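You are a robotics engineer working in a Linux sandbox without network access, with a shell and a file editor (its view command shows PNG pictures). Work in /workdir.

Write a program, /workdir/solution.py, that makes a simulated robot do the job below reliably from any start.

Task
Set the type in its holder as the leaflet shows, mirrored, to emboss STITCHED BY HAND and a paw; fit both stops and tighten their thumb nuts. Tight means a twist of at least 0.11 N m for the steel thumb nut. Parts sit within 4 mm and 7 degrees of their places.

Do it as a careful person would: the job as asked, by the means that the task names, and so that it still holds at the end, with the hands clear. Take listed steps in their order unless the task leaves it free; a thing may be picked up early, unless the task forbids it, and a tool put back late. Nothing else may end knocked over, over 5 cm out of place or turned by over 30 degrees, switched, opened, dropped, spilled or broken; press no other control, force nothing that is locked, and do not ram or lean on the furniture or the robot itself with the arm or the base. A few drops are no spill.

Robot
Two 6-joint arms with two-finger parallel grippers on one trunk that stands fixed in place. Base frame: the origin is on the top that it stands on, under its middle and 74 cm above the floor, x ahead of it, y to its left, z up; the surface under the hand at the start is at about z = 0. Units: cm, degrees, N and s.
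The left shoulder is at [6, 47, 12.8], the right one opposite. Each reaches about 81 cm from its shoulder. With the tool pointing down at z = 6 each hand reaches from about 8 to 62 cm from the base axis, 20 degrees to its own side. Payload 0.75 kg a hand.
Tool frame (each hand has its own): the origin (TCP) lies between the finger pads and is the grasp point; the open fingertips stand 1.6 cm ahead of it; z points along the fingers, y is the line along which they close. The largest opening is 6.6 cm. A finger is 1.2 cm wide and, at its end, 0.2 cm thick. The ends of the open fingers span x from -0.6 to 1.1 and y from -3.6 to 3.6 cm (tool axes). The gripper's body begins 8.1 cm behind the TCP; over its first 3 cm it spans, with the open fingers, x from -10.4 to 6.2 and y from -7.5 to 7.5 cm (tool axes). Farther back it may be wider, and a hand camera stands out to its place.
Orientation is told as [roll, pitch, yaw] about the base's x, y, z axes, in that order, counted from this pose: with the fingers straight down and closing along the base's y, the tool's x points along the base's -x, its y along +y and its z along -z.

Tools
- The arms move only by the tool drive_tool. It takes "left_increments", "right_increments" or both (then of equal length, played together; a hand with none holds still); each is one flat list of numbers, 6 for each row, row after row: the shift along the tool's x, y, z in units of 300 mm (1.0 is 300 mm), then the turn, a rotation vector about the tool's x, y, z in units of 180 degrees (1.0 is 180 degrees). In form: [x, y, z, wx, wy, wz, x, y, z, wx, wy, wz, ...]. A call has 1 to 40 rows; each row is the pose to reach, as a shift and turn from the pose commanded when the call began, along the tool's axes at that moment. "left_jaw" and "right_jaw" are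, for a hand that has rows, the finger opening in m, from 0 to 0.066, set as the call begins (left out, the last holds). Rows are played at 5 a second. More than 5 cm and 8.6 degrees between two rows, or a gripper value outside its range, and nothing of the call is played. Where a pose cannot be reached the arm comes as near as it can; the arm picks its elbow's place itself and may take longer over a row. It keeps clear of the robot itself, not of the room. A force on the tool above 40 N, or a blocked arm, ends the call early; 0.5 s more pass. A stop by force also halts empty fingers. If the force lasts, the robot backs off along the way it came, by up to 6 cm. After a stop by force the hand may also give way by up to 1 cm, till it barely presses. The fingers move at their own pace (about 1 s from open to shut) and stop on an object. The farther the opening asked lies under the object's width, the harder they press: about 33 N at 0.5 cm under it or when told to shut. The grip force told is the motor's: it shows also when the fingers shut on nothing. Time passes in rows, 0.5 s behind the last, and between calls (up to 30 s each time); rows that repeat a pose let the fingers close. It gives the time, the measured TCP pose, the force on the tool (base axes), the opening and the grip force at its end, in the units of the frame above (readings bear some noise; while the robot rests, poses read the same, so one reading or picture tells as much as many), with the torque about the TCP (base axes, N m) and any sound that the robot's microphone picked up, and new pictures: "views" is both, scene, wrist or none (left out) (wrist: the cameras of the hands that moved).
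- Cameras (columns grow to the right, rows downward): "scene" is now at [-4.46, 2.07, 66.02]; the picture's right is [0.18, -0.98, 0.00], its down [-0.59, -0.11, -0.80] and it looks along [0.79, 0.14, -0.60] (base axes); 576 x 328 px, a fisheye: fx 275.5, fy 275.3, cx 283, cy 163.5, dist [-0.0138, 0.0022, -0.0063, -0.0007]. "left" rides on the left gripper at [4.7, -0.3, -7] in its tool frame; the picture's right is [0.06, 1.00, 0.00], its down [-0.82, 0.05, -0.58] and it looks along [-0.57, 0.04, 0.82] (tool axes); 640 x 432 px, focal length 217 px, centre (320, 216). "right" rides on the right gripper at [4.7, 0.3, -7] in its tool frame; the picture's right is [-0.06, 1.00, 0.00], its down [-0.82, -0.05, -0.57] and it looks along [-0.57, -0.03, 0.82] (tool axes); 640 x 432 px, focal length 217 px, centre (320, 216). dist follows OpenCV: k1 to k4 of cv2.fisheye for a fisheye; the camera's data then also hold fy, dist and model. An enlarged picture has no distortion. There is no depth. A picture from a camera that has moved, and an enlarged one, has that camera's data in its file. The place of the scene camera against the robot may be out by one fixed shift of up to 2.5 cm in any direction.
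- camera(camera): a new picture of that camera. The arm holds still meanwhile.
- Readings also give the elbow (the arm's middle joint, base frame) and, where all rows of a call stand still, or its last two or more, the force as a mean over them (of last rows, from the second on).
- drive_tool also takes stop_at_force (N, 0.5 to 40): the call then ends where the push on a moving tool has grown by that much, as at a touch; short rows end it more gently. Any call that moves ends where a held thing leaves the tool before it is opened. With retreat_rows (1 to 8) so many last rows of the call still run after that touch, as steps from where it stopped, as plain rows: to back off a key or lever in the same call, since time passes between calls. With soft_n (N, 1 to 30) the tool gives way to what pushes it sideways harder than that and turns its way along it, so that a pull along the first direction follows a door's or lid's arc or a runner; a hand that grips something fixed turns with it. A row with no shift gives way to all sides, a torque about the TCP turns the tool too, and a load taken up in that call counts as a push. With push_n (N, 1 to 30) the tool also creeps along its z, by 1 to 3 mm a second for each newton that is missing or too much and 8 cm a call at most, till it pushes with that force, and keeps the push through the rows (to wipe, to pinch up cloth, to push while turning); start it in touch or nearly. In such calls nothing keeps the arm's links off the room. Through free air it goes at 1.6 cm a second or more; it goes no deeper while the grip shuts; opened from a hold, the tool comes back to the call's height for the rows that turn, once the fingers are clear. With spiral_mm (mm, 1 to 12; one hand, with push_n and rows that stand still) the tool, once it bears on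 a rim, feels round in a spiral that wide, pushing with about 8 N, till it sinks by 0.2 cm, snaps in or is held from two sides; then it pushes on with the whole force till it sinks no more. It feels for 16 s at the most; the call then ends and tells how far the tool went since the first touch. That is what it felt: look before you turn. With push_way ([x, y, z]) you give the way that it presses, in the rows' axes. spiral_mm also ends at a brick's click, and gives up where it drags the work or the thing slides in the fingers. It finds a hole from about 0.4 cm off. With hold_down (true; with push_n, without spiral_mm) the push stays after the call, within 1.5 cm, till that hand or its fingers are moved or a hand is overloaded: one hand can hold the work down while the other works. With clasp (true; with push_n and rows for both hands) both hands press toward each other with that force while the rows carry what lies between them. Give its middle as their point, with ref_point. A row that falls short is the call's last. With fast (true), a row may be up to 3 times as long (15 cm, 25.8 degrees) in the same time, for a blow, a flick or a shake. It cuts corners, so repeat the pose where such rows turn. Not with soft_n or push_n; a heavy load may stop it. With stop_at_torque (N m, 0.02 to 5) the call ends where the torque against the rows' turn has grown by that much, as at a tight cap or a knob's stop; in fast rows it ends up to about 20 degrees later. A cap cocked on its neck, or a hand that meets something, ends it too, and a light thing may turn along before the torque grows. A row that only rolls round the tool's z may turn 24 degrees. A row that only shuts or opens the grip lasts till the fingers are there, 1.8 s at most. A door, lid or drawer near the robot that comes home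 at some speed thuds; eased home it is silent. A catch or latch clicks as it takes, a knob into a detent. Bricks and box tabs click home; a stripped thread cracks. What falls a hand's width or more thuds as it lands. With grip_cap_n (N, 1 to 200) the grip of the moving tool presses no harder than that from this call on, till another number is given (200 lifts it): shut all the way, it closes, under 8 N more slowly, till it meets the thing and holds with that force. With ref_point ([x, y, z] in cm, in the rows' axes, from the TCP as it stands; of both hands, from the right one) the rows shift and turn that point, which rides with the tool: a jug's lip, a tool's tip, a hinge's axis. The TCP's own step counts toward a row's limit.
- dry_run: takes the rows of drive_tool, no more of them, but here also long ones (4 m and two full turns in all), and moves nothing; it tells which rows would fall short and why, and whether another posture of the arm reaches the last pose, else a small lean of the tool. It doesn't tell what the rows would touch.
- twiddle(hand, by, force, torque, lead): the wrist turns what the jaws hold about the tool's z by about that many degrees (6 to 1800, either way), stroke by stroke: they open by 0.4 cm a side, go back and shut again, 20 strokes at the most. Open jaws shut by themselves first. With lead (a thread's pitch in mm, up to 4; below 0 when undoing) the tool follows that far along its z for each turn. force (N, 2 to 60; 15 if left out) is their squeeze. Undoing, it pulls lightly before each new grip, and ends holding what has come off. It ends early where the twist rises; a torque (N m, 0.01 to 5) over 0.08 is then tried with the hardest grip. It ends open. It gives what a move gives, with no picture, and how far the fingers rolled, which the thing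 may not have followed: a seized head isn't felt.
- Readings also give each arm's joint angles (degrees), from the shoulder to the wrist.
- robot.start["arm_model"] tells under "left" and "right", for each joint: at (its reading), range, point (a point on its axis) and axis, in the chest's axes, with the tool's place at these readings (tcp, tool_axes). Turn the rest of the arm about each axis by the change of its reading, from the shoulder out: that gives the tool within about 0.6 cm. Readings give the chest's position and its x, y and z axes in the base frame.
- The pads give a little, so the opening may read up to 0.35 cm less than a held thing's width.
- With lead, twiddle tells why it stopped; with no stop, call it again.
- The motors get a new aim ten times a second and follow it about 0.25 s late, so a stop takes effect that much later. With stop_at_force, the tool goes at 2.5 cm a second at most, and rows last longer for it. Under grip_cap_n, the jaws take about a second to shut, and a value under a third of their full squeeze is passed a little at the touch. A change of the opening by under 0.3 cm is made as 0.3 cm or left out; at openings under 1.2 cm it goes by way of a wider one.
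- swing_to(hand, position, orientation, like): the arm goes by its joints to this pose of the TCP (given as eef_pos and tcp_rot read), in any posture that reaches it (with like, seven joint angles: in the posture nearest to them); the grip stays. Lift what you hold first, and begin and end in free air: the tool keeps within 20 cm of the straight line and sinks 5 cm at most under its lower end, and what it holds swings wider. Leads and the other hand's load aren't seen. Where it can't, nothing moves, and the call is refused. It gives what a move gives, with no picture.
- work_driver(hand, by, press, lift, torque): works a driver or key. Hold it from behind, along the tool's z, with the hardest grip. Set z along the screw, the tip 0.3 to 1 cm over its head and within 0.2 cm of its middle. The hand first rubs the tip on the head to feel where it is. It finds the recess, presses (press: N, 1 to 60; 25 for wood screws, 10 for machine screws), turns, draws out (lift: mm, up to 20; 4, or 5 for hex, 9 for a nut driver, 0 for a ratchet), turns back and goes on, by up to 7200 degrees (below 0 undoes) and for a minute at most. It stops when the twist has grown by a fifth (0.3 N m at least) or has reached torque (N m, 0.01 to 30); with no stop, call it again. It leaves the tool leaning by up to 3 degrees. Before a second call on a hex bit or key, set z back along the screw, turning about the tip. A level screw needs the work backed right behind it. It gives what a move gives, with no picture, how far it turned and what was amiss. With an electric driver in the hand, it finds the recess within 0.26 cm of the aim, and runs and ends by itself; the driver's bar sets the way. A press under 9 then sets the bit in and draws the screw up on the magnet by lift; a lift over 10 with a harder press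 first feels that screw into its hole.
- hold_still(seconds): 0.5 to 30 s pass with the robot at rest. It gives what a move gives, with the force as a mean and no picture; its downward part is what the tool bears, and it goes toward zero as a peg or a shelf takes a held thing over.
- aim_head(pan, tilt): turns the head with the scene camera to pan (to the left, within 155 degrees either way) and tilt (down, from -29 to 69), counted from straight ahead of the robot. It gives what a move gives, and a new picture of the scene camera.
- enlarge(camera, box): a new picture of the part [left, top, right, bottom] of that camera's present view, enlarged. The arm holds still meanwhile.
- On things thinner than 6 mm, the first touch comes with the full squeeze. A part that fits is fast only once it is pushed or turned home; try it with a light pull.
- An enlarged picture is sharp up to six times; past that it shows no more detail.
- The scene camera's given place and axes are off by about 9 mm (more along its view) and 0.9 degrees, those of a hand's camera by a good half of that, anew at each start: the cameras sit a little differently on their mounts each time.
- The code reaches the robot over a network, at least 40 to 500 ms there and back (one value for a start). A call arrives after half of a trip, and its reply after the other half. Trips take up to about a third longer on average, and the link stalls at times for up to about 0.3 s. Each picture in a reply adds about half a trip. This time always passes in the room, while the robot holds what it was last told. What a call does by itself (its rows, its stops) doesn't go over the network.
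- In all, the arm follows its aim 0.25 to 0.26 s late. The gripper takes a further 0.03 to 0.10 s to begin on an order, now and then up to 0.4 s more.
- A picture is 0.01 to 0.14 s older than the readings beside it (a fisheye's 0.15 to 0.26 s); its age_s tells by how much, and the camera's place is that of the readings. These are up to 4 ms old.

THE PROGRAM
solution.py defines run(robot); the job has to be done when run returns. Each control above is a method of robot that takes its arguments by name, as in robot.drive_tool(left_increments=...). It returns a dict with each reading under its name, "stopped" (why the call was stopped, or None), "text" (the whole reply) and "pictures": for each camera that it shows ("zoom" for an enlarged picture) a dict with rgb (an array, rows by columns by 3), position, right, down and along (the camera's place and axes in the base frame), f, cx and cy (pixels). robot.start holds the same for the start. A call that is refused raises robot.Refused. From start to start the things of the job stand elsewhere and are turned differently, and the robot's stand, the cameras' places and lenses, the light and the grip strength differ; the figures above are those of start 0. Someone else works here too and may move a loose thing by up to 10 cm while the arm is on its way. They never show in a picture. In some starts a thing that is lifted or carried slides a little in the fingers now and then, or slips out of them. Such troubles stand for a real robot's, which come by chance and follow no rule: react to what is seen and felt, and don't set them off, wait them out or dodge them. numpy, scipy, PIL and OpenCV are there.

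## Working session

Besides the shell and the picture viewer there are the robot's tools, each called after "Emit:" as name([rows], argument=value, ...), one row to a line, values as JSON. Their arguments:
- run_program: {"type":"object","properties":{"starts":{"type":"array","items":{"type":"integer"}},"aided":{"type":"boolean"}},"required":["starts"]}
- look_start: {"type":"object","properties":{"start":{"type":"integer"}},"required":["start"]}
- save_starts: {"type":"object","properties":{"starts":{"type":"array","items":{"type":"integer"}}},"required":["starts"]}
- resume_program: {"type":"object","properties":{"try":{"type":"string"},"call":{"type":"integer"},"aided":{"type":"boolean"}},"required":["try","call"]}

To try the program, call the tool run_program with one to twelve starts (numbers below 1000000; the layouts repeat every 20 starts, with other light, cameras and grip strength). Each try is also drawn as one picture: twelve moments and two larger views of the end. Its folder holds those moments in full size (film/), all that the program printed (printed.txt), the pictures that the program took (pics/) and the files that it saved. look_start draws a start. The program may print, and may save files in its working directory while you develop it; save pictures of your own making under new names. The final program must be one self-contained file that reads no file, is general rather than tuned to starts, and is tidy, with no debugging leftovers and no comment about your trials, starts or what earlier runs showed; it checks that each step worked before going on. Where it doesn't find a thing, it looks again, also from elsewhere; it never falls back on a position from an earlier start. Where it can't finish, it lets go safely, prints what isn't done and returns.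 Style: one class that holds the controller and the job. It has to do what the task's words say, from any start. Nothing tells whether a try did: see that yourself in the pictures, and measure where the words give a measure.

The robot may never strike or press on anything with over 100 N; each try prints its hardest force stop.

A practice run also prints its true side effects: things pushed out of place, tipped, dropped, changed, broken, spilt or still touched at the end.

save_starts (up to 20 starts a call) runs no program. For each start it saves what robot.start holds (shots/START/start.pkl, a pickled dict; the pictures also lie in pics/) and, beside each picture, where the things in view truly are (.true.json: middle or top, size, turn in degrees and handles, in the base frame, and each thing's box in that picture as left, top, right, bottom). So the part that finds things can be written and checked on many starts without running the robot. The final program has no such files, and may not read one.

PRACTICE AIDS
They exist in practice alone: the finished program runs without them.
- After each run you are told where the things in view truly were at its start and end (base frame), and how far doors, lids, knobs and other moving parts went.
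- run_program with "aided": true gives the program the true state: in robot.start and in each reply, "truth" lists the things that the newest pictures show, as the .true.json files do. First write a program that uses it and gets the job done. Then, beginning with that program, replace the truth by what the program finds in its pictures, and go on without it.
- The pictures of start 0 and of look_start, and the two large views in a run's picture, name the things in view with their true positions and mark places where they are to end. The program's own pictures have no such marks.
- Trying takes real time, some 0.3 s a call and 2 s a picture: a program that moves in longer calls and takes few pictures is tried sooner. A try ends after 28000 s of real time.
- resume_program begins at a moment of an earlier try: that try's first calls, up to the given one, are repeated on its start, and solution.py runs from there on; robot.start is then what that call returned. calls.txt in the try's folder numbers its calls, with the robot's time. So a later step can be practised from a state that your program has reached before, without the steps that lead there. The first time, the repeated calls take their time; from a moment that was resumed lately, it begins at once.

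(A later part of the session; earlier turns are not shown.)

View /workdir/tmp/a.png

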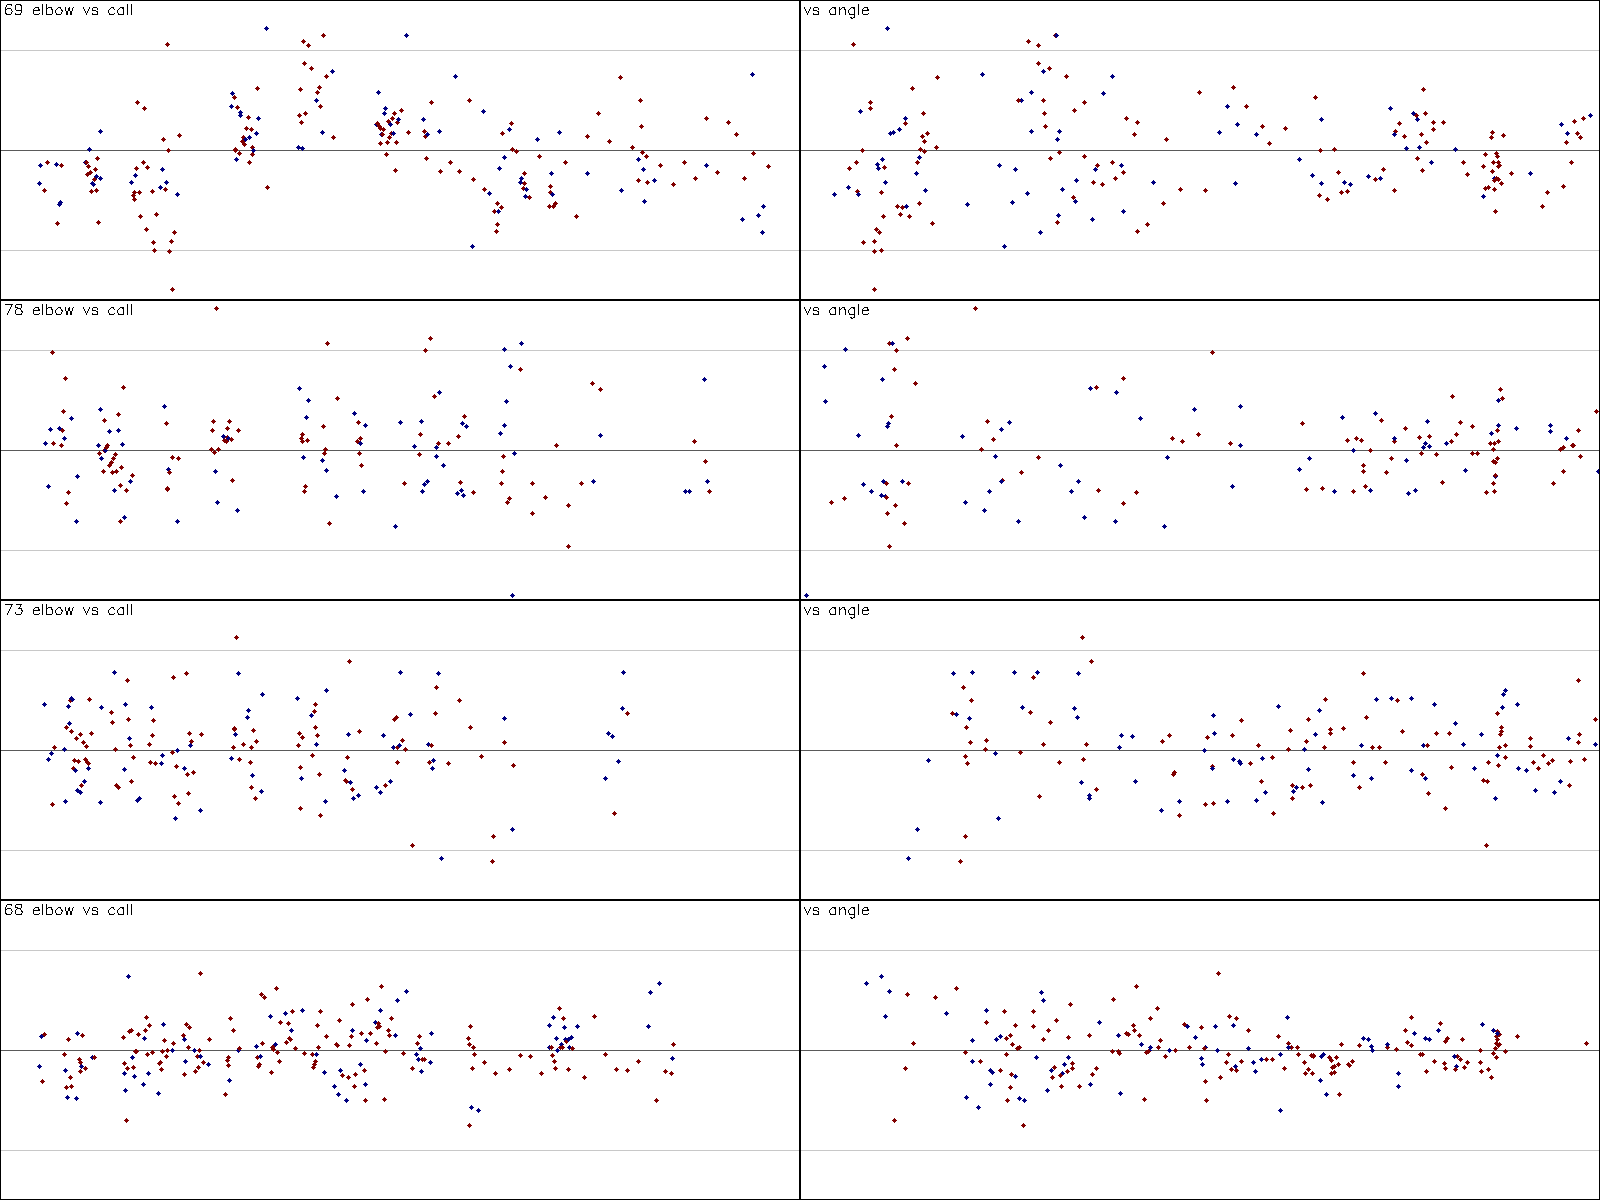

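```bash
cd /workdir && ls && wc -l src/*
```

```text
dev
pics
runs
shots
solution.py
src
src_bak4
src_bak5
src_bak6
start0
tmp
   15 src/_head.py
  254 src/a_geom.py
   75 src/b2_see.py
  186 src/b3_know.py
   63 src/b4_hold.py
  107 src/b_models.py
  247 src/c_arm.py
   85 src/d_calibrate.py
   97 src/e_survey.py
  106 src/f_plan.py
  353 src/g_handle.py
  159 src/h_job.py
 1747 total
```

```bash
cd /workdir && cat src/_head.py src/c_arm.py
```

```text
"""Set STITCHED / BY HAND and a paw in the type holder, fit both stops and tighten their nuts.

Lengths are in cm and angles in degrees. A pose is a 4 x 4 matrix. A part's own frame has its
origin on its foot and z up; set in the holder, its x points to the end wall and y up the letters.
"""
from contextlib import suppress
from functools import lru_cache
from itertools import product
from types import SimpleNamespace as Record

import cv2
import numpy as np
from scipy.optimize import least_squares
from scipy.spatial import ConvexHull
from scipy.spatial.transform import Rotation


JOINTS = [0, 1, 3, 4, 5, 6]
CRUISE, WRIST, STRETCH, ROLL, TIGHT = 7.5, 20, 60.45, 168, .11
STATIONS = ((30.5, 38), (43, 38), (42, 16), (30.5, 16))
FURTHER_STATIONS = ((17, 10), (19, 28), (32, 47), (45, 45), (45, 27), (33, 27), (39, 6), (28, 6))


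def raised(hand):
    """A pose of the hand lifted to where a load passes over all the parts."""
    return shift(z=max(CRUISE - hand[2, 3], 0)) @ hand


class Typesetter:
    """The controller of both arms, what their cameras have seen, and the job."""

    def __init__(self, robot):
        self.robot = robot
        self.arms = [self.make_arm('left', 1), self.make_arm('right', -1)]
        self.take(robot.start)
        self.busy = self.arms[0]
        self.holder, self.places, self.ready, self.proofread = None, layout(), False, False
        self.sightings, self.furniture, self.parts, self.leads = [], [], [], []
        self.failed_grips, self.draws, self.setbacks = [], 0, 0
        self.random = np.random.default_rng(0)

    # ------------------------------------------------------------ kinematics

    def make_arm(self, name, side):
        start = self.robot.start
        spec, picture = start['arm_model'][name], start['pictures'][name]
        chest = np.array(start['chest position'])
        axes = np.array(spec['axis'])[JOINTS]
        camera = Rotation.from_matrix(np.c_[picture['right'], picture['down'], picture['along']])
        return Record(
            name=name, side=side, rest=np.array(spec['at'])[JOINTS],
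            limits=np.array(spec['range'])[JOINTS].T,
            points=np.array(spec['point'])[JOINTS] + chest,
            axes=axes / np.linalg.norm(axes, axis=1)[:, None],
            tool=pose(Rotation.from_matrix(np.transpose(spec['tool_axes'])).as_matrix(),
                      spec['tcp'] + chest),
            lens=Record(f=picture['f'], centre=np.array([picture['cx'], picture['cy']]),
                        size=np.array(picture['rgb'].shape[1::-1])),
            mount=inverse(self.read_pose(start, name)) @ pose(camera.as_matrix(), picture['position']),
            sense=np.sign(axes[5] @ spec['tool_axes'][2]),
            zero=np.zeros(6), way=np.ones(6), bias=np.zeros(6), slack=np.ones(6),
            cast=np.zeros(2), aim=None, jaw=6.6, load=None)

    @staticmethod
    def read_pose(reply, name):
        rot = Rotation.from_euler('xyz', reply[name + '_tcp_rot'], degrees=True).as_matrix()
        return pose(rot, reply[name + '_eef_pos']) @ DOWN

    @staticmethod
    def forward(arm, angles):
        """The tool's pose at these joint angles, and its motion for a degree of each joint."""
        chain, axes, points = np.eye(4), [], []
        for axis, point, angle in zip(arm.axes, arm.points, np.radians(angles - arm.rest)):
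            axes.append(chain[:3, :3] @ axis)
            points.append(carry(chain, point))
            rot = cv2.Rodrigues(axis * angle)[0]
            chain = chain @ pose(rot, point - rot @ point)
        tool = chain @ arm.tool
        return tool, np.radians(np.c_[np.cross(axes, tool[:3, 3] - points), axes].T)

    def solve(self, arm, goal, angles):
        """Joint angles near the given ones that bring the tool to the goal, or None."""
        for _ in range(25):
            tool, motion = self.forward(arm, angles)
            miss = np.r_[goal[:3, 3] - tool[:3, 3], untwist(goal @ inverse(tool))[3:]]
            if np.abs(miss).max() < 2e-4:
                return angles
            step = np.linalg.lstsq(motion, miss, rcond=1e-9)[0]
            angles = angles + step * min(1, 20 / np.abs(step).max())
        return None

    def posture(self, arm, goal, margin=0.):
        """The elbow-up joint angles for a pose, or None; a margin of 1 keeps well inside the arm's range."""
        wrist = carry(goal, (0, 0, -WRIST)) - arm.points[1]
        if not 14 + margin < np.linalg.norm(wrist) < STRETCH - .6 * margin:
            return None
        waist = -arm.side * np.degrees(np.arctan2(wrist[1], wrist[0]))
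        roll = waist + arm.side * heading(goal @ DOWN)
        angles = self.solve(arm, goal, np.array([waist, 10, 90, 0, 80, roll]))
        if angles is None:
            return None
        angles[5] = (angles[5] - arm.zero[5] + 180) % 360 - 180 + arm.zero[5]
        room = np.minimum(angles - arm.zero - arm.limits[0], arm.limits[1] - angles + arm.zero)
        return angles if min(*room, angles[4] - 7) > 1 + 7 * margin else None

    @staticmethod
    def above(arm, hand):
        """The raised pose of a hand, drawn in as far as the arm's length needs."""
        wrist = carry(raised(hand), (0, 0, -WRIST)) - arm.points[1]
        share = np.sqrt(max((STRETCH - .1) ** 2 - wrist[2] ** 2, 0)) / np.hypot(*wrist[:2])
        return shift(*wrist[:2] * min(share - 1, 0)) @ raised(hand)

    def nearer_arm(self, point):
        return min(self.arms, key=lambda arm: distance(arm.points[1], point))

    def take(self, reply):
        """Note where a reply says that the arms are."""
        for arm in self.arms:
            rounded = np.array(reply[arm.name + '_joint angles'])[JOINTS]
            exact = self.solve(arm, self.read_pose(reply, arm.name), rounded)
            arm.read = exact if exact is not None and np.abs(exact - rounded).max() < .5 else rounded
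            arm.gap = reply[arm.name + '_finger_gap']
            arm.twist = -self.read_pose(reply, arm.name)[:3, 2] @ reply[arm.name + '_wrist_torque']
        return reply

    def tool(self, arm):
        return self.forward(arm, arm.read + arm.zero)[0]

    # ------------------------------------------------------------ motion

    def lag(self, arm, angles):
        """How far each joint rests from its command: sag under gravity, and friction's dead band."""
        tool = self.forward(arm, angles)[0]
        out = np.linalg.norm((carry(tool, (0, 0, -15)) - arm.points[1])[:2])
        sag = np.array([0, .029 * out, .3, 0, 0, 0])
        band = np.array([.18, .3 + .018 * out, .48, .2, .32, .2])
        return sag + arm.bias - arm.way * band * arm.slack

    def swing(self, arm, angles):
        """Go through free air by an absolute command, after which the commanded pose is known."""
        aim = angles - arm.zero
        goal = self.forward(arm, aim)[0] @ DOWN
        self.take(self.robot.swing_to(
            hand=arm.name, position=goal[:3, 3].tolist(), like=np.insert(aim, 2, 0).tolist(),
            orientation=Rotation.from_matrix(goal[:3, :3]).as_euler('xyz', degrees=True).tolist()))
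        arm.aim, arm.bias = aim, np.zeros(6)

    def line(self, arm, angles, goal, pace):
        """Joint angles, row by row, that ease the tool along a straight line to the goal."""
        end = self.posture(arm, goal)
        if end is None:
            raise RuntimeError('a pose is out of reach')
        start = self.forward(arm, angles)[0]
        length = max(np.linalg.norm(goal[:3, 3] - start[:3, 3]) / pace,
                     np.abs(end - angles).max() / (2 * pace + 2))
        count = int(np.ceil(length + min(length, 1)))
        steps = np.minimum(np.minimum(np.arange(count) + 1, count - np.arange(count)), 2)
        path = []
        for part in np.cumsum(steps)[:-1] / steps.sum():
            guess = angles + part * (end - angles)
            between = self.forward(arm, guess)[0]
            between[:3, 3] = start[:3, 3] + part * (goal[:3, 3] - start[:3, 3])
            exact = self.solve(arm, between, guess)
            path.append(guess if exact is None else exact)
        return path + [end]

    def move(self, arm, *goals, pace=3.8, jaw=None, touching=False):
        """Lead the tool through these poses, commanding each joint across its dead band."""
        first = last = arm.read + arm.zero
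        path = [first]
        for goal in goals:
            path += self.line(arm, path[-1], goal, pace)
        aims = [arm.aim]
        for angles in path[1:]:
            turning = np.abs(angles - last) > .04
            arm.way = np.where(turning, np.sign(angles - last), arm.way)
            last = np.where(turning, angles, last)
            aim = angles - arm.zero - self.lag(arm, angles)
            row = untwist(inverse(self.forward(arm, aims[-1])[0]) @ self.forward(arm, aim)[0])
            pieces = int(max(np.linalg.norm(row[:3]) / 4.8, np.linalg.norm(row[3:]) / .145)) + 1
            aims += list(np.linspace(aims[-1], aim, pieces + 1)[1:])
        self.play(arm, aims[1:], jaw)
        if not touching:
            miss = np.clip(arm.read + arm.zero - path[-1], -.6, .6) * (np.abs(path[-1] - first) > .25)
            arm.bias += .5 * miss
            arm.slack = np.clip(arm.slack - .1 * miss * arm.way, .5, 2.5)

    def play(self, arm, aims, jaw=None):
        """Send joint commands as rows of the tool; after a stop the command is only roughly known."""
        if jaw is not None:
            arm.jaw = jaw
        for k in range(0, len(aims), 40):
            origin = inverse(self.forward(arm, arm.aim)[0])
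            rows = [untwist(origin @ self.forward(arm, aim)[0]) / np.repeat([30, np.pi], 3)
                    for aim in aims[k:k + 40]]
            reply = self.take(self.robot.drive_tool(**{
                arm.name + '_increments': np.ravel(rows).tolist(), arm.name + '_jaw': arm.jaw / 100}))
            if reply['stopped']:
                arm.aim = arm.read.copy()
                raise RuntimeError(reply['stopped'])
            arm.aim = aims[k:k + 40][-1]

    def set_jaw(self, arm, opening):
        self.play(arm, [arm.aim], opening)

    # ------------------------------------------------------------ pictures

    def camera(self, arm):
        return self.tool(arm) @ arm.mount

    def picture(self, arm, middle=None, zoom=1.):
        """A picture of the hand's camera, enlarged round a pixel if one is given."""
        if middle is None or zoom < 1.15:
            taken = self.robot.camera(camera=arm.name)['pictures'][arm.name]
        else:
            half = arm.lens.size / 2 / min(zoom, 6)
            middle = np.clip(middle, half, arm.lens.size - half)
            taken = self.robot.enlarge(
                camera=arm.name, box=[int(round(v)) for v in (*(middle - half), *(middle + half))])
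            taken = taken['pictures']['zoom']
        return Record(rgb=taken['rgb'], f=taken['f'], centre=np.array([taken['cx'], taken['cy']]),
                      camera=self.camera(arm), cast=arm.cast, blurred={})

    def close_up(self, arm, point, span):
        """A picture that shows about `span` cm round a point."""
        local = carry(inverse(self.camera(arm)), point)
        pixels = span * arm.lens.f * np.linalg.norm(local) / local[2] ** 2
        return self.picture(arm, project(arm.lens, local), arm.lens.size[1] / pixels)

    def overlook(self, arm, point, height, yaw=0., back=0.):
        """A reachable tool pose whose camera sees the point from this height, clear of the fingers."""
        inward = (arm.points[1] - point) * [1, 1, 0]
        inward /= np.linalg.norm(inward)
        for extra, aside in product((*range(0, 30, 3), -5, -10), (0, 60, -60)):
            eye = point + [0, 0, height] + (back + extra) * inward
            hand = turn('z', yaw + aside) @ DOWN
            ray, want = hand[:3, :3] @ [-.17, 0, .985], (point - eye) / np.linalg.norm(point - eye)
            hand = twist(np.r_[0, 0, 0, np.cross(ray, want)]) @ hand
            hand[:3, 3] = eye - hand[:3, :3] @ arm.mount[:3, 3]
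            if self.posture(arm, hand, .5) is not None and self.clearance(hand, 6.6) > 1:
                return hand
        raise RuntimeError('there is no way to look at %s' % np.round(point))

    def roll(self, arm, degrees):
        """Turn the hand clockwise about its own axis, as far as the wrist allows; return the twist read."""
        end = np.r_[arm.aim[:5], np.clip(arm.aim[5] + arm.sense * degrees, -ROLL, ROLL)]
        count = int(abs(end - arm.aim)[5] / 23) + 1
        self.play(arm, list(np.linspace(arm.aim, end, count + 1)[1:]))
        return arm.twist

    def slacken(self, arm, sinking=0.):
        """Command the middle of each joint's dead band, or for a sinking hand the edge of the shoulder's."""
        arm.way = np.array([0, sinking, 0, 0, 0, 0])
        self.play(arm, [arm.read - self.lag(arm, arm.read + arm.zero)])

    def regain(self, arm):
        """Rise from wherever a stop has left the hand, and command it absolutely again."""
        for _ in range(3):
            with suppress(RuntimeError):
                self.move(arm, self.above(arm, shift(z=.5) @ self.tool(arm)), pace=2, touching=True)
                break
        self.swing(arm, arm.read + arm.zero - self.lag(arm, arm.read + arm.zero))
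```

```bash
cd /workdir && cat src/g_handle.py
```

```text
    # ------------------------------------------------------------ going and looking

    def park(self, arm):
        goal = shift(26, 38 * arm.side, 22) @ DOWN
        if distance(self.tool(arm)[:, 3], goal[:, 3]) > 3 or self.tool(arm)[2, 3] < 18:
            self.travel(arm, goal)

    def travel(self, arm, goal, jaw=None):
        """Go to a pose at a safe height, turning clear of the leaflet, the trunk and the other arm."""
        if arm is not self.busy:
            self.park(self.busy)
            self.busy = arm
        high = [self.above(arm, self.tool(arm)), self.above(arm, goal)]
        inner = [shift(np.clip(end[0, 3], 19, 41) - end[0, 3]) @ end for end in high]
        if np.linalg.norm(untwist(inverse(high[0]) @ high[1])[3:]) < .3:
            inner = []
        path = [self.tool(arm)]
        for step in [high[0], *inner, high[1]]:
            new = all(abs(step - end).max() > .2 for end in (path[-1], goal))
            if new and (step is high[0] or self.posture(arm, step) is not None):
                path.append(step)
        self.move(arm, *path[1:], goal, jaw=jaw)

    def visit(self, point, height):
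        """Bring the nearer arm's camera over a point, each time from a slightly different side."""
        arm = self.nearer_arm(point)
        self.travel(arm, self.overlook(arm, point, height, self.random.uniform(-20, 20), 2), 6.6)
        return arm

    def look_round(self, point):
        """Search the surroundings of a point for parts that have fallen or been moved."""
        point = np.r_[point[:2], 1]
        arm = self.visit(point, 27)
        self.leads += self.scan(arm, self.close_up(arm, point, 32), point, 16)

    def inspect(self, point, known=None):
        """Look at a point and its neighbours from near by; return the part that lies there, or None."""
        arm = self.visit(point, 15)
        part = self.examine(arm, point)
        if part is None and known is not None:
            found = self.refit(arm, known, known.pose)
            part = Record(**{**vars(known), 'pose': found.pose}) if found.cover > .6 else None
        if part is not None:
            self.note(part)
        self.forget(known)
        self.scan(arm, self.close_up(arm, point, 22), point, 7)
        if part is None:
            return None
        part = min(self.parts, key=lambda other: distance(centre(other), centre(part)))
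        if part.kind == 'space':
            find_foot(self.close_up(arm, centre(part), 4), part, self.covers(arm, centre(part)))
        elif part.kind in PLAIN:
            if known is not None and known.kind in GLYPHS:
                turns = [part.pose @ spun(part.kind, 'x', angle) for angle in range(0, 360, 90)]
                part.pose = max(turns, key=lambda where: where[:3, 2] @ known.pose[:3, 2])
            self.find_face(arm, part)
        return part

    def refit(self, arm, part, guess):
        """Measure anew the pose of a loose part that is known to within some mm."""
        return fit(self.close_up(arm, centre(part), 6), PARTS[part.kind], guess,
                   spread(.3, .2, 1 if part.rests else 4, 4, guess), self.covers(arm, centre(part)), .6, 60)

    def find_face(self, arm, part):
        """Look at a lying piece of type from its sides until its letter shows."""
        turns = [part.pose @ spun(part.kind, 'x', angle) for angle in (0, 180, 90, 270)]
        turns = [where for where in turns if lean(where) > 35]
        unseen = []
        for where in sorted(turns, key=lambda where: lean(where) > 125):
            yaw = np.degrees(np.arctan2(-where[1, 2], -where[0, 2]))
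            hands = [shift(*centre(part)[:2], CRUISE) @ turn('z', yaw + aside) @ shift(-8) @ DOWN
                     for aside in (0, 20, -20)]
            hands = [hand for hand in hands if self.reaches(arm, hand) and self.clearance(hand, 6.6) > 1]
            if lean(where) > 125 or not hands:
                unseen.append(where)
                continue
            self.travel(arm, hands[0])
            letter = read_side(self.close_up(arm, centre(part), 6), where, self.covers(arm, centre(part)))
            if letter is not None:
                part.kind, part.pose, part.score = letter.kind, letter.pose, letter.score
                return
        part.pose = unseen[0] if unseen else part.pose

    def see_load(self, arm):
        """Measure how the load sits in the fingers."""
        hand, load = self.tool(arm), arm.load
        shape, guess = PARTS[load.kind], hand @ inverse(load.grip)
        if not self.holds(arm):
            raise RuntimeError('the %s has slipped out of the fingers' % load.kind)
        view = self.close_up(arm, carry(guess, shape.middle), shape.size.max() + 2)
        lever = np.kron(np.eye(2), load.grip[:3, :3])
        lever[:3, 3:] = np.cross(carry(load.grip, (.25, 0, TIP)), load.grip[:3, :3].T).T
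        covers = self.in_hand(arm)[:1] + around(self.pieces() + [(HOLDER, self.holder)], guess[:, 3], 4)
        for doubt in (1, 3):
            prior = lever @ np.diag([.2 * doubt, .05, .2 * doubt, .02, .06 * doubt, .01]) ** 2 @ lever.T
            found = fit(view, shape, guess, prior, covers, .35 * doubt, 40 * doubt)
            if found.cover > .5:
                load.grip = inverse(found.pose) @ hand
                return
        raise RuntimeError('the %s is not to be seen in the fingers' % load.kind)

    def see_holder(self, arm):
        """Measure where the holder is for this arm in its present posture."""
        covers = self.in_hand(arm) + around(self.pieces(), self.holder[:, 3], 12)
        found = fit(self.picture(arm), self.lettered(), level(self.holder), spread(.25, .25, .8, 1),
                    covers, .5, 60)
        if found.cover < .4:
            raise RuntimeError('the holder is not where it was')
        self.holder = found.pose

    def see_fitted(self, arm, place):
        """Measure how a part sits in the holder: its offset from its place, or None if it is not seen."""
        self.see_holder(arm)
        shape, guess, prior = PARTS[place.kind], place.pose, spread(.2, .1, 1.5, 2)
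        if place.kind == 'nut':
            guess, prior = shift(z=(place.found - guess)[2, 3]) @ guess, spread(.04, .3, 1, 1)
        point = carry(self.holder @ guess, shape.middle)
        found = fit(self.close_up(arm, point, shape.size.max() + 3), shape, self.holder @ guess, prior,
                    self.covers(arm, point), .5, 60)
        if found.cover < .45:
            return None
        place.found = inverse(self.holder) @ found.pose
        return inverse(place.pose) @ place.found

    # ------------------------------------------------------------ handling

    @staticmethod
    def holds(arm):
        return arm.load is not None and arm.gap > girth(arm.load.kind, arm.load.grip) - .55

    def fetch(self, part, plan):
        """Take a part, aiming anew from just above it, and see how it sits in the fingers."""
        arm = plan.arm
        self.travel(arm, shift(z=3.2) @ plan.pose @ plan.grip, max(plan.opening, 4.2))
        found = self.refit(arm, part, plan.pose)
        self.forget(part)
        if found.cover < .45:
            raise RuntimeError('the %s is not where it was' % part.kind)
        hand = (level(found.pose, found.pose[2, 3]) if lean(plan.pose) < 4 else found.pose) @ plan.grip
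        self.failed_grips.append(hand)
        self.move(arm, shift(z=2.4) @ hand, jaw=plan.opening)
        self.move(arm, hand, pace=1.2)
        if np.linalg.norm((self.tool(arm) - hand)[:3, 3]) > .15:
            self.move(arm, hand, touching=(self.tool(arm) - hand)[2, 3] > .5)
        if (self.tool(arm) - hand)[2, 3] > .5:
            raise RuntimeError('the fingers do not get down round the %s' % part.kind)
        self.set_jaw(arm, 0)
        if not -.55 < arm.gap - girth(part.kind, plan.grip) < .3:
            raise RuntimeError('the fingers did not close on the %s' % part.kind)
        self.failed_grips.pop()
        arm.load = Record(kind=part.kind, grip=plan.grip, origin=hand)
        self.move(arm, self.above(arm, hand), pace=2.5)
        self.see_load(arm)

    def let_go(self, arm):
        """Open the fingers a little and rise; return the pose in which the load was left."""
        hand = self.tool(arm)
        load, arm.load = arm.load, None
        self.set_jaw(arm, arm.gap + .9)
        self.move(arm, self.above(arm, hand), pace=2)
        return hand @ inverse(load.grip)

    def set_aside(self, arm, goal):
        """Set the load down on the bench."""
        kind = arm.load.kind
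        self.travel(arm, shift(z=2.5) @ goal @ arm.load.grip)
        self.see_load(arm)
        self.move(arm, shift(z=.8) @ goal @ arm.load.grip, pace=1.5)
        self.move(arm, goal @ arm.load.grip, pace=.5, touching=True)
        self.note(Record(kind=kind, pose=self.let_go(arm), rests=True, score=1.))

    def put_back(self, arm):
        """Return the load to where it was taken."""
        origin = arm.load.origin
        self.travel(arm, shift(z=1.2) @ origin)
        self.move(arm, shift(z=.1) @ origin, pace=.5, touching=True)
        self.let_go(arm)

    def over(self, arm, place, *offset):
        """The pose of the hand that holds the load at this offset from its place."""
        return self.holder @ place.pose @ shift(*offset) @ arm.load.grip

    def gauge(self, arm, place):
        """Measure the load and the holder; return how far the load is from its place."""
        self.see_load(arm)
        self.see_holder(arm)
        return (inverse(self.holder @ place.pose) @ self.tool(arm) @ inverse(arm.load.grip))[:3, 3]

    def insert(self, arm, place, aside, rim, stages):
        """Line the load up over a rim and lower it in, anew for as long as it catches.

        Each stage is a height to aim for and a height that the load has to get below.
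        """
        def sinks(aim, limit):
            self.move(arm, self.over(arm, place, x, y, aim), pace=.35, touching=True)
            return self.gauge(arm, place)[2] < limit

        play = .25 if place.kind in WIDTHS else .06
        for attempt in range(6):
            x, y = self.random.normal((aside, 0), .02 * attempt)
            self.travel(arm, self.over(arm, place, x, y, rim + 2.8))
            for step, height in enumerate((1.8, .5, .5, .5, .5)):
                miss = self.gauge(arm, place) - (x, y, 0)
                if step > 1 and abs(miss[0]) < play and abs(miss[1]) < .06:
                    break
                self.move(arm, self.over(arm, place, x, y, rim + height), pace=1.2)
            if all(sinks(*stage) for stage in stages):
                return
        raise RuntimeError('the %s does not go into its place' % place.kind)

    def set_type(self, arm, place):
        """Lower a piece of type into its channel and slide it up to its neighbour."""
        self.insert(arm, place, -.45, RAIL_TOP - BED, [(.03, .38)])
        for beyond in (.08, .2, .35, .5):
            self.move(arm, self.over(arm, place, beyond, 0, .03), pace=.2, touching=True)
            if self.gauge(arm, place)[0] > -.12:
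                break
        self.leave(arm, place)

    def set_stop(self, arm, place):
        """Thread a stop on its stud."""
        self.insert(arm, place, -.02, STUD_TOP - BED, [(1.35, 1.65), (.03, .4)])
        self.leave(arm, place)

    def leave(self, arm, place):
        """Let go of a part in its place and check that it stays there."""
        self.let_go(arm)
        place.found = place.pose
        if not self.seated(arm, place, .25):
            self.reopen(place)
            raise RuntimeError('the %s does not sit in its place' % place.kind)
        place.found, place.done = place.pose, True

    def seated(self, arm, place, gap):
        """Whether a part is seen in its place, with no more than this gap to its neighbour."""
        offset = self.see_fitted(arm, place)
        return (offset is not None and offset[0, 3] > -gap and abs(offset[:3, 3]).max() < .4
                and lean(offset) < 6 and (place.kind == 'nut' or abs(heading(offset)) < 6))

    def reopen(self, place):
        """Count a part in the holder as loose again, and those that follow it in its row."""
        for other in self.places:
            x, y = (other.pose - place.pose)[:2, 3]
            if other.found is not None and x <= 0 and y == 0:
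                self.parts.append(Record(kind=other.kind, pose=self.holder @ other.found, rests=True, score=1.))
                other.found, other.done = None, False

    def set_nut(self, arm, place):
        """Put a nut on its stud and give it a first turn."""
        grips = [twin @ arm.load.grip for twin in twins('nut')]
        postures = [self.posture(arm, self.holder @ place.pose @ grip, .8) for grip in grips]
        arm.load.grip = grips[np.argmin([np.inf if q is None else arm.sense * q[5] for q in postures])]
        self.insert(arm, place, 0, STUD_TOP - BED - STOP_TOP, [(.5, .85)])
        self.roll(arm, 2 * ROLL)
        place.found = inverse(self.holder) @ self.let_go(arm)

    def tighten(self, place):
        """Turn a started nut down stroke by stroke, until it sits and has taken a twist well over TIGHT."""
        point = carry(self.holder, place.pose[:3, 3])
        arm = self.nearer_arm(point)
        if arm is not self.busy or distance(self.tool(arm)[:, 3], point) > 1:
            self.travel(arm, raised(shift(*point) @ DOWN), 3.2)
        self.roll(arm, -2 * ROLL)
        friction, slips, idle = np.mean([self.roll(arm, 3) for _ in range(8)]), 0, []
        for _ in range(16):
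            height = self.grip_nut(arm, place)
            if len(idle) > 4 and max(idle[-5:]) - height < .2:
                return self.take_off(arm, place, height < .3)
            taken = self.stroke(arm, friction)
            idle = idle + [height] if taken < .6 * TIGHT else []
            if taken > .6 * TIGHT and height > .42:
                self.roll(arm, -2 * ROLL)
            elif taken > .6 * TIGHT:
                place.twist, slips = max(place.twist, taken), slips + 1
            place.done = place.twist > 1.35 * TIGHT or slips > (2 if place.twist > TIGHT else 4)
            self.set_jaw(arm, 3.2)
            if place.done:
                return self.move(arm, self.above(arm, self.tool(arm)), pace=2)
        raise RuntimeError('the nut does not get tight')

    def take_off(self, arm, place, inverted):
        """Lay aside a nut that spins without catching; one that has slid down the stud is the wrong way up."""
        part = Record(kind='nut', pose=self.holder @ place.found @ spun('nut', 'x', 180 * inverted))
        grip = inverse(part.pose) @ self.tool(arm)
        goal = self.put_down(arm, part, grip, resting_poses('nut')[-1 if inverted else 0], self.free_spots(part))
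        if goal is None:
            raise RuntimeError('there is no room to lay the nut aside')
        arm.load, place.found = Record(kind='nut', grip=grip, origin=goal @ grip), None
        self.move(arm, self.above(arm, self.tool(arm)), pace=.8)
        self.set_aside(arm, goal)
        raise RuntimeError('the nut does not catch on its stud')

    def grip_nut(self, arm, place):
        """Wind the wrist back and take the nut on the wrist's axis; return its height over its seat."""
        self.roll(arm, -2 * ROLL)
        offset = self.see_fitted(arm, place)
        if offset is None:
            raise RuntimeError('the nut is not to be seen on its stud')
        height = max(offset[2, 3], 0)
        hand = (shift(*carry(self.holder @ place.pose, (0, 0, height + .3 + TIP)))
                @ level(pose(self.tool(arm)[:3, :3]) @ DOWN) @ DOWN @ shift(-.2 if place.twist else -.05))
        self.move(arm, shift(z=1.5) @ hand, hand, pace=1.2, jaw=3.2)
        if distance(self.tool(arm)[:, 3], hand[:, 3]) > .08:
            self.move(arm, hand)
        self.slacken(arm, .9)
        self.set_jaw(arm, 0)
        if not 1.5 < arm.gap < 2.3:
            raise RuntimeError('the fingers did not close on the nut')
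        return height

    def stroke(self, arm, friction):
        """Turn the nut in steps, in small ones where it resists; return the most twist that it took."""
        gap, twists, most = arm.gap, [0., 0.], 0.
        while (arm.sense * arm.aim[5] < ROLL - 1 and len(twists) < 32 and arm.gap > gap - .07
               and most < 1.7 * TIGHT and np.count_nonzero(np.array(twists) > .6 * TIGHT) < 8):
            twists.append(self.roll(arm, 3 if max(twists[-3:]) > .6 * TIGHT else 22) - friction)
            most = max(most, np.mean(twists[-3:]))
        return most

    def workable(self, holder, spare):
        """Whether the arms reach all open places with this much to spare, and have room to turn the nuts."""
        wrists = [carry(raised(holder @ place.pose @ setting_grips(place.kind)[0]), (0, 0, -WRIST))
                  for place in self.places if not place.done]
        sweep = np.vstack([carry(holder, ring(STUD, y, 13, 11.5)) for y, _ in ROWS])
        return depth(*self.furniture[0], sweep) > 0 and all(
            np.linalg.norm(wrist - self.nearer_arm(wrist).points[1]) < STRETCH - spare for wrist in wrists)

    def draw_holder(self):
        """Draw the holder a little nearer by its middle rail."""
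        self.draws += 1
        others = self.furniture + [(PARTS[part.kind], part.pose) for part in self.parts]
        steps = sorted(product(np.arange(-6, 6.1, .5), np.arange(-6, 6.1, .5), (0, 8, -8)),
                       key=lambda step: np.hypot(*step[:2]) + abs(step[2]) / 8)
        goals = (shift(x, y) @ level(self.holder) @ turn('z', yaw) for x, y, yaw in steps)
        goal = next((goal for goal in goals if self.workable(goal, 1.5) and all(
            separation(HOLDER, goal, *other) > .4 for other in around(others, goal[:, 3], 11))), None)
        grips = [shift(x, 0, BED + .25 + TIP) @ turn('z', yaw) @ DOWN
                 for x in (0, 2, -2, 4, 6, -3.8) for yaw in (0, 180)]
        for grip, arm in product(grips, self.arms) if goal is not None else ():
            if (self.reaches(arm, self.holder @ grip) and self.reaches(arm, goal @ grip)
                    and self.clearance(self.holder @ grip, 3.4) > .1):
                self.travel(arm, raised(self.holder @ grip), 3.6)
                self.see_holder(arm)
                self.move(arm, self.holder @ grip, pace=1.2)
                self.set_jaw(arm, 0)
                self.move(arm, goal @ grip, pace=.4, touching=True)
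                self.holder = level(self.tool(arm) @ inverse(grip))
                self.slacken(arm)
                self.set_jaw(arm, 3.4)
                self.move(arm, self.above(arm, self.tool(arm)), pace=2)
                self.spot_holder(arm)
                return
```

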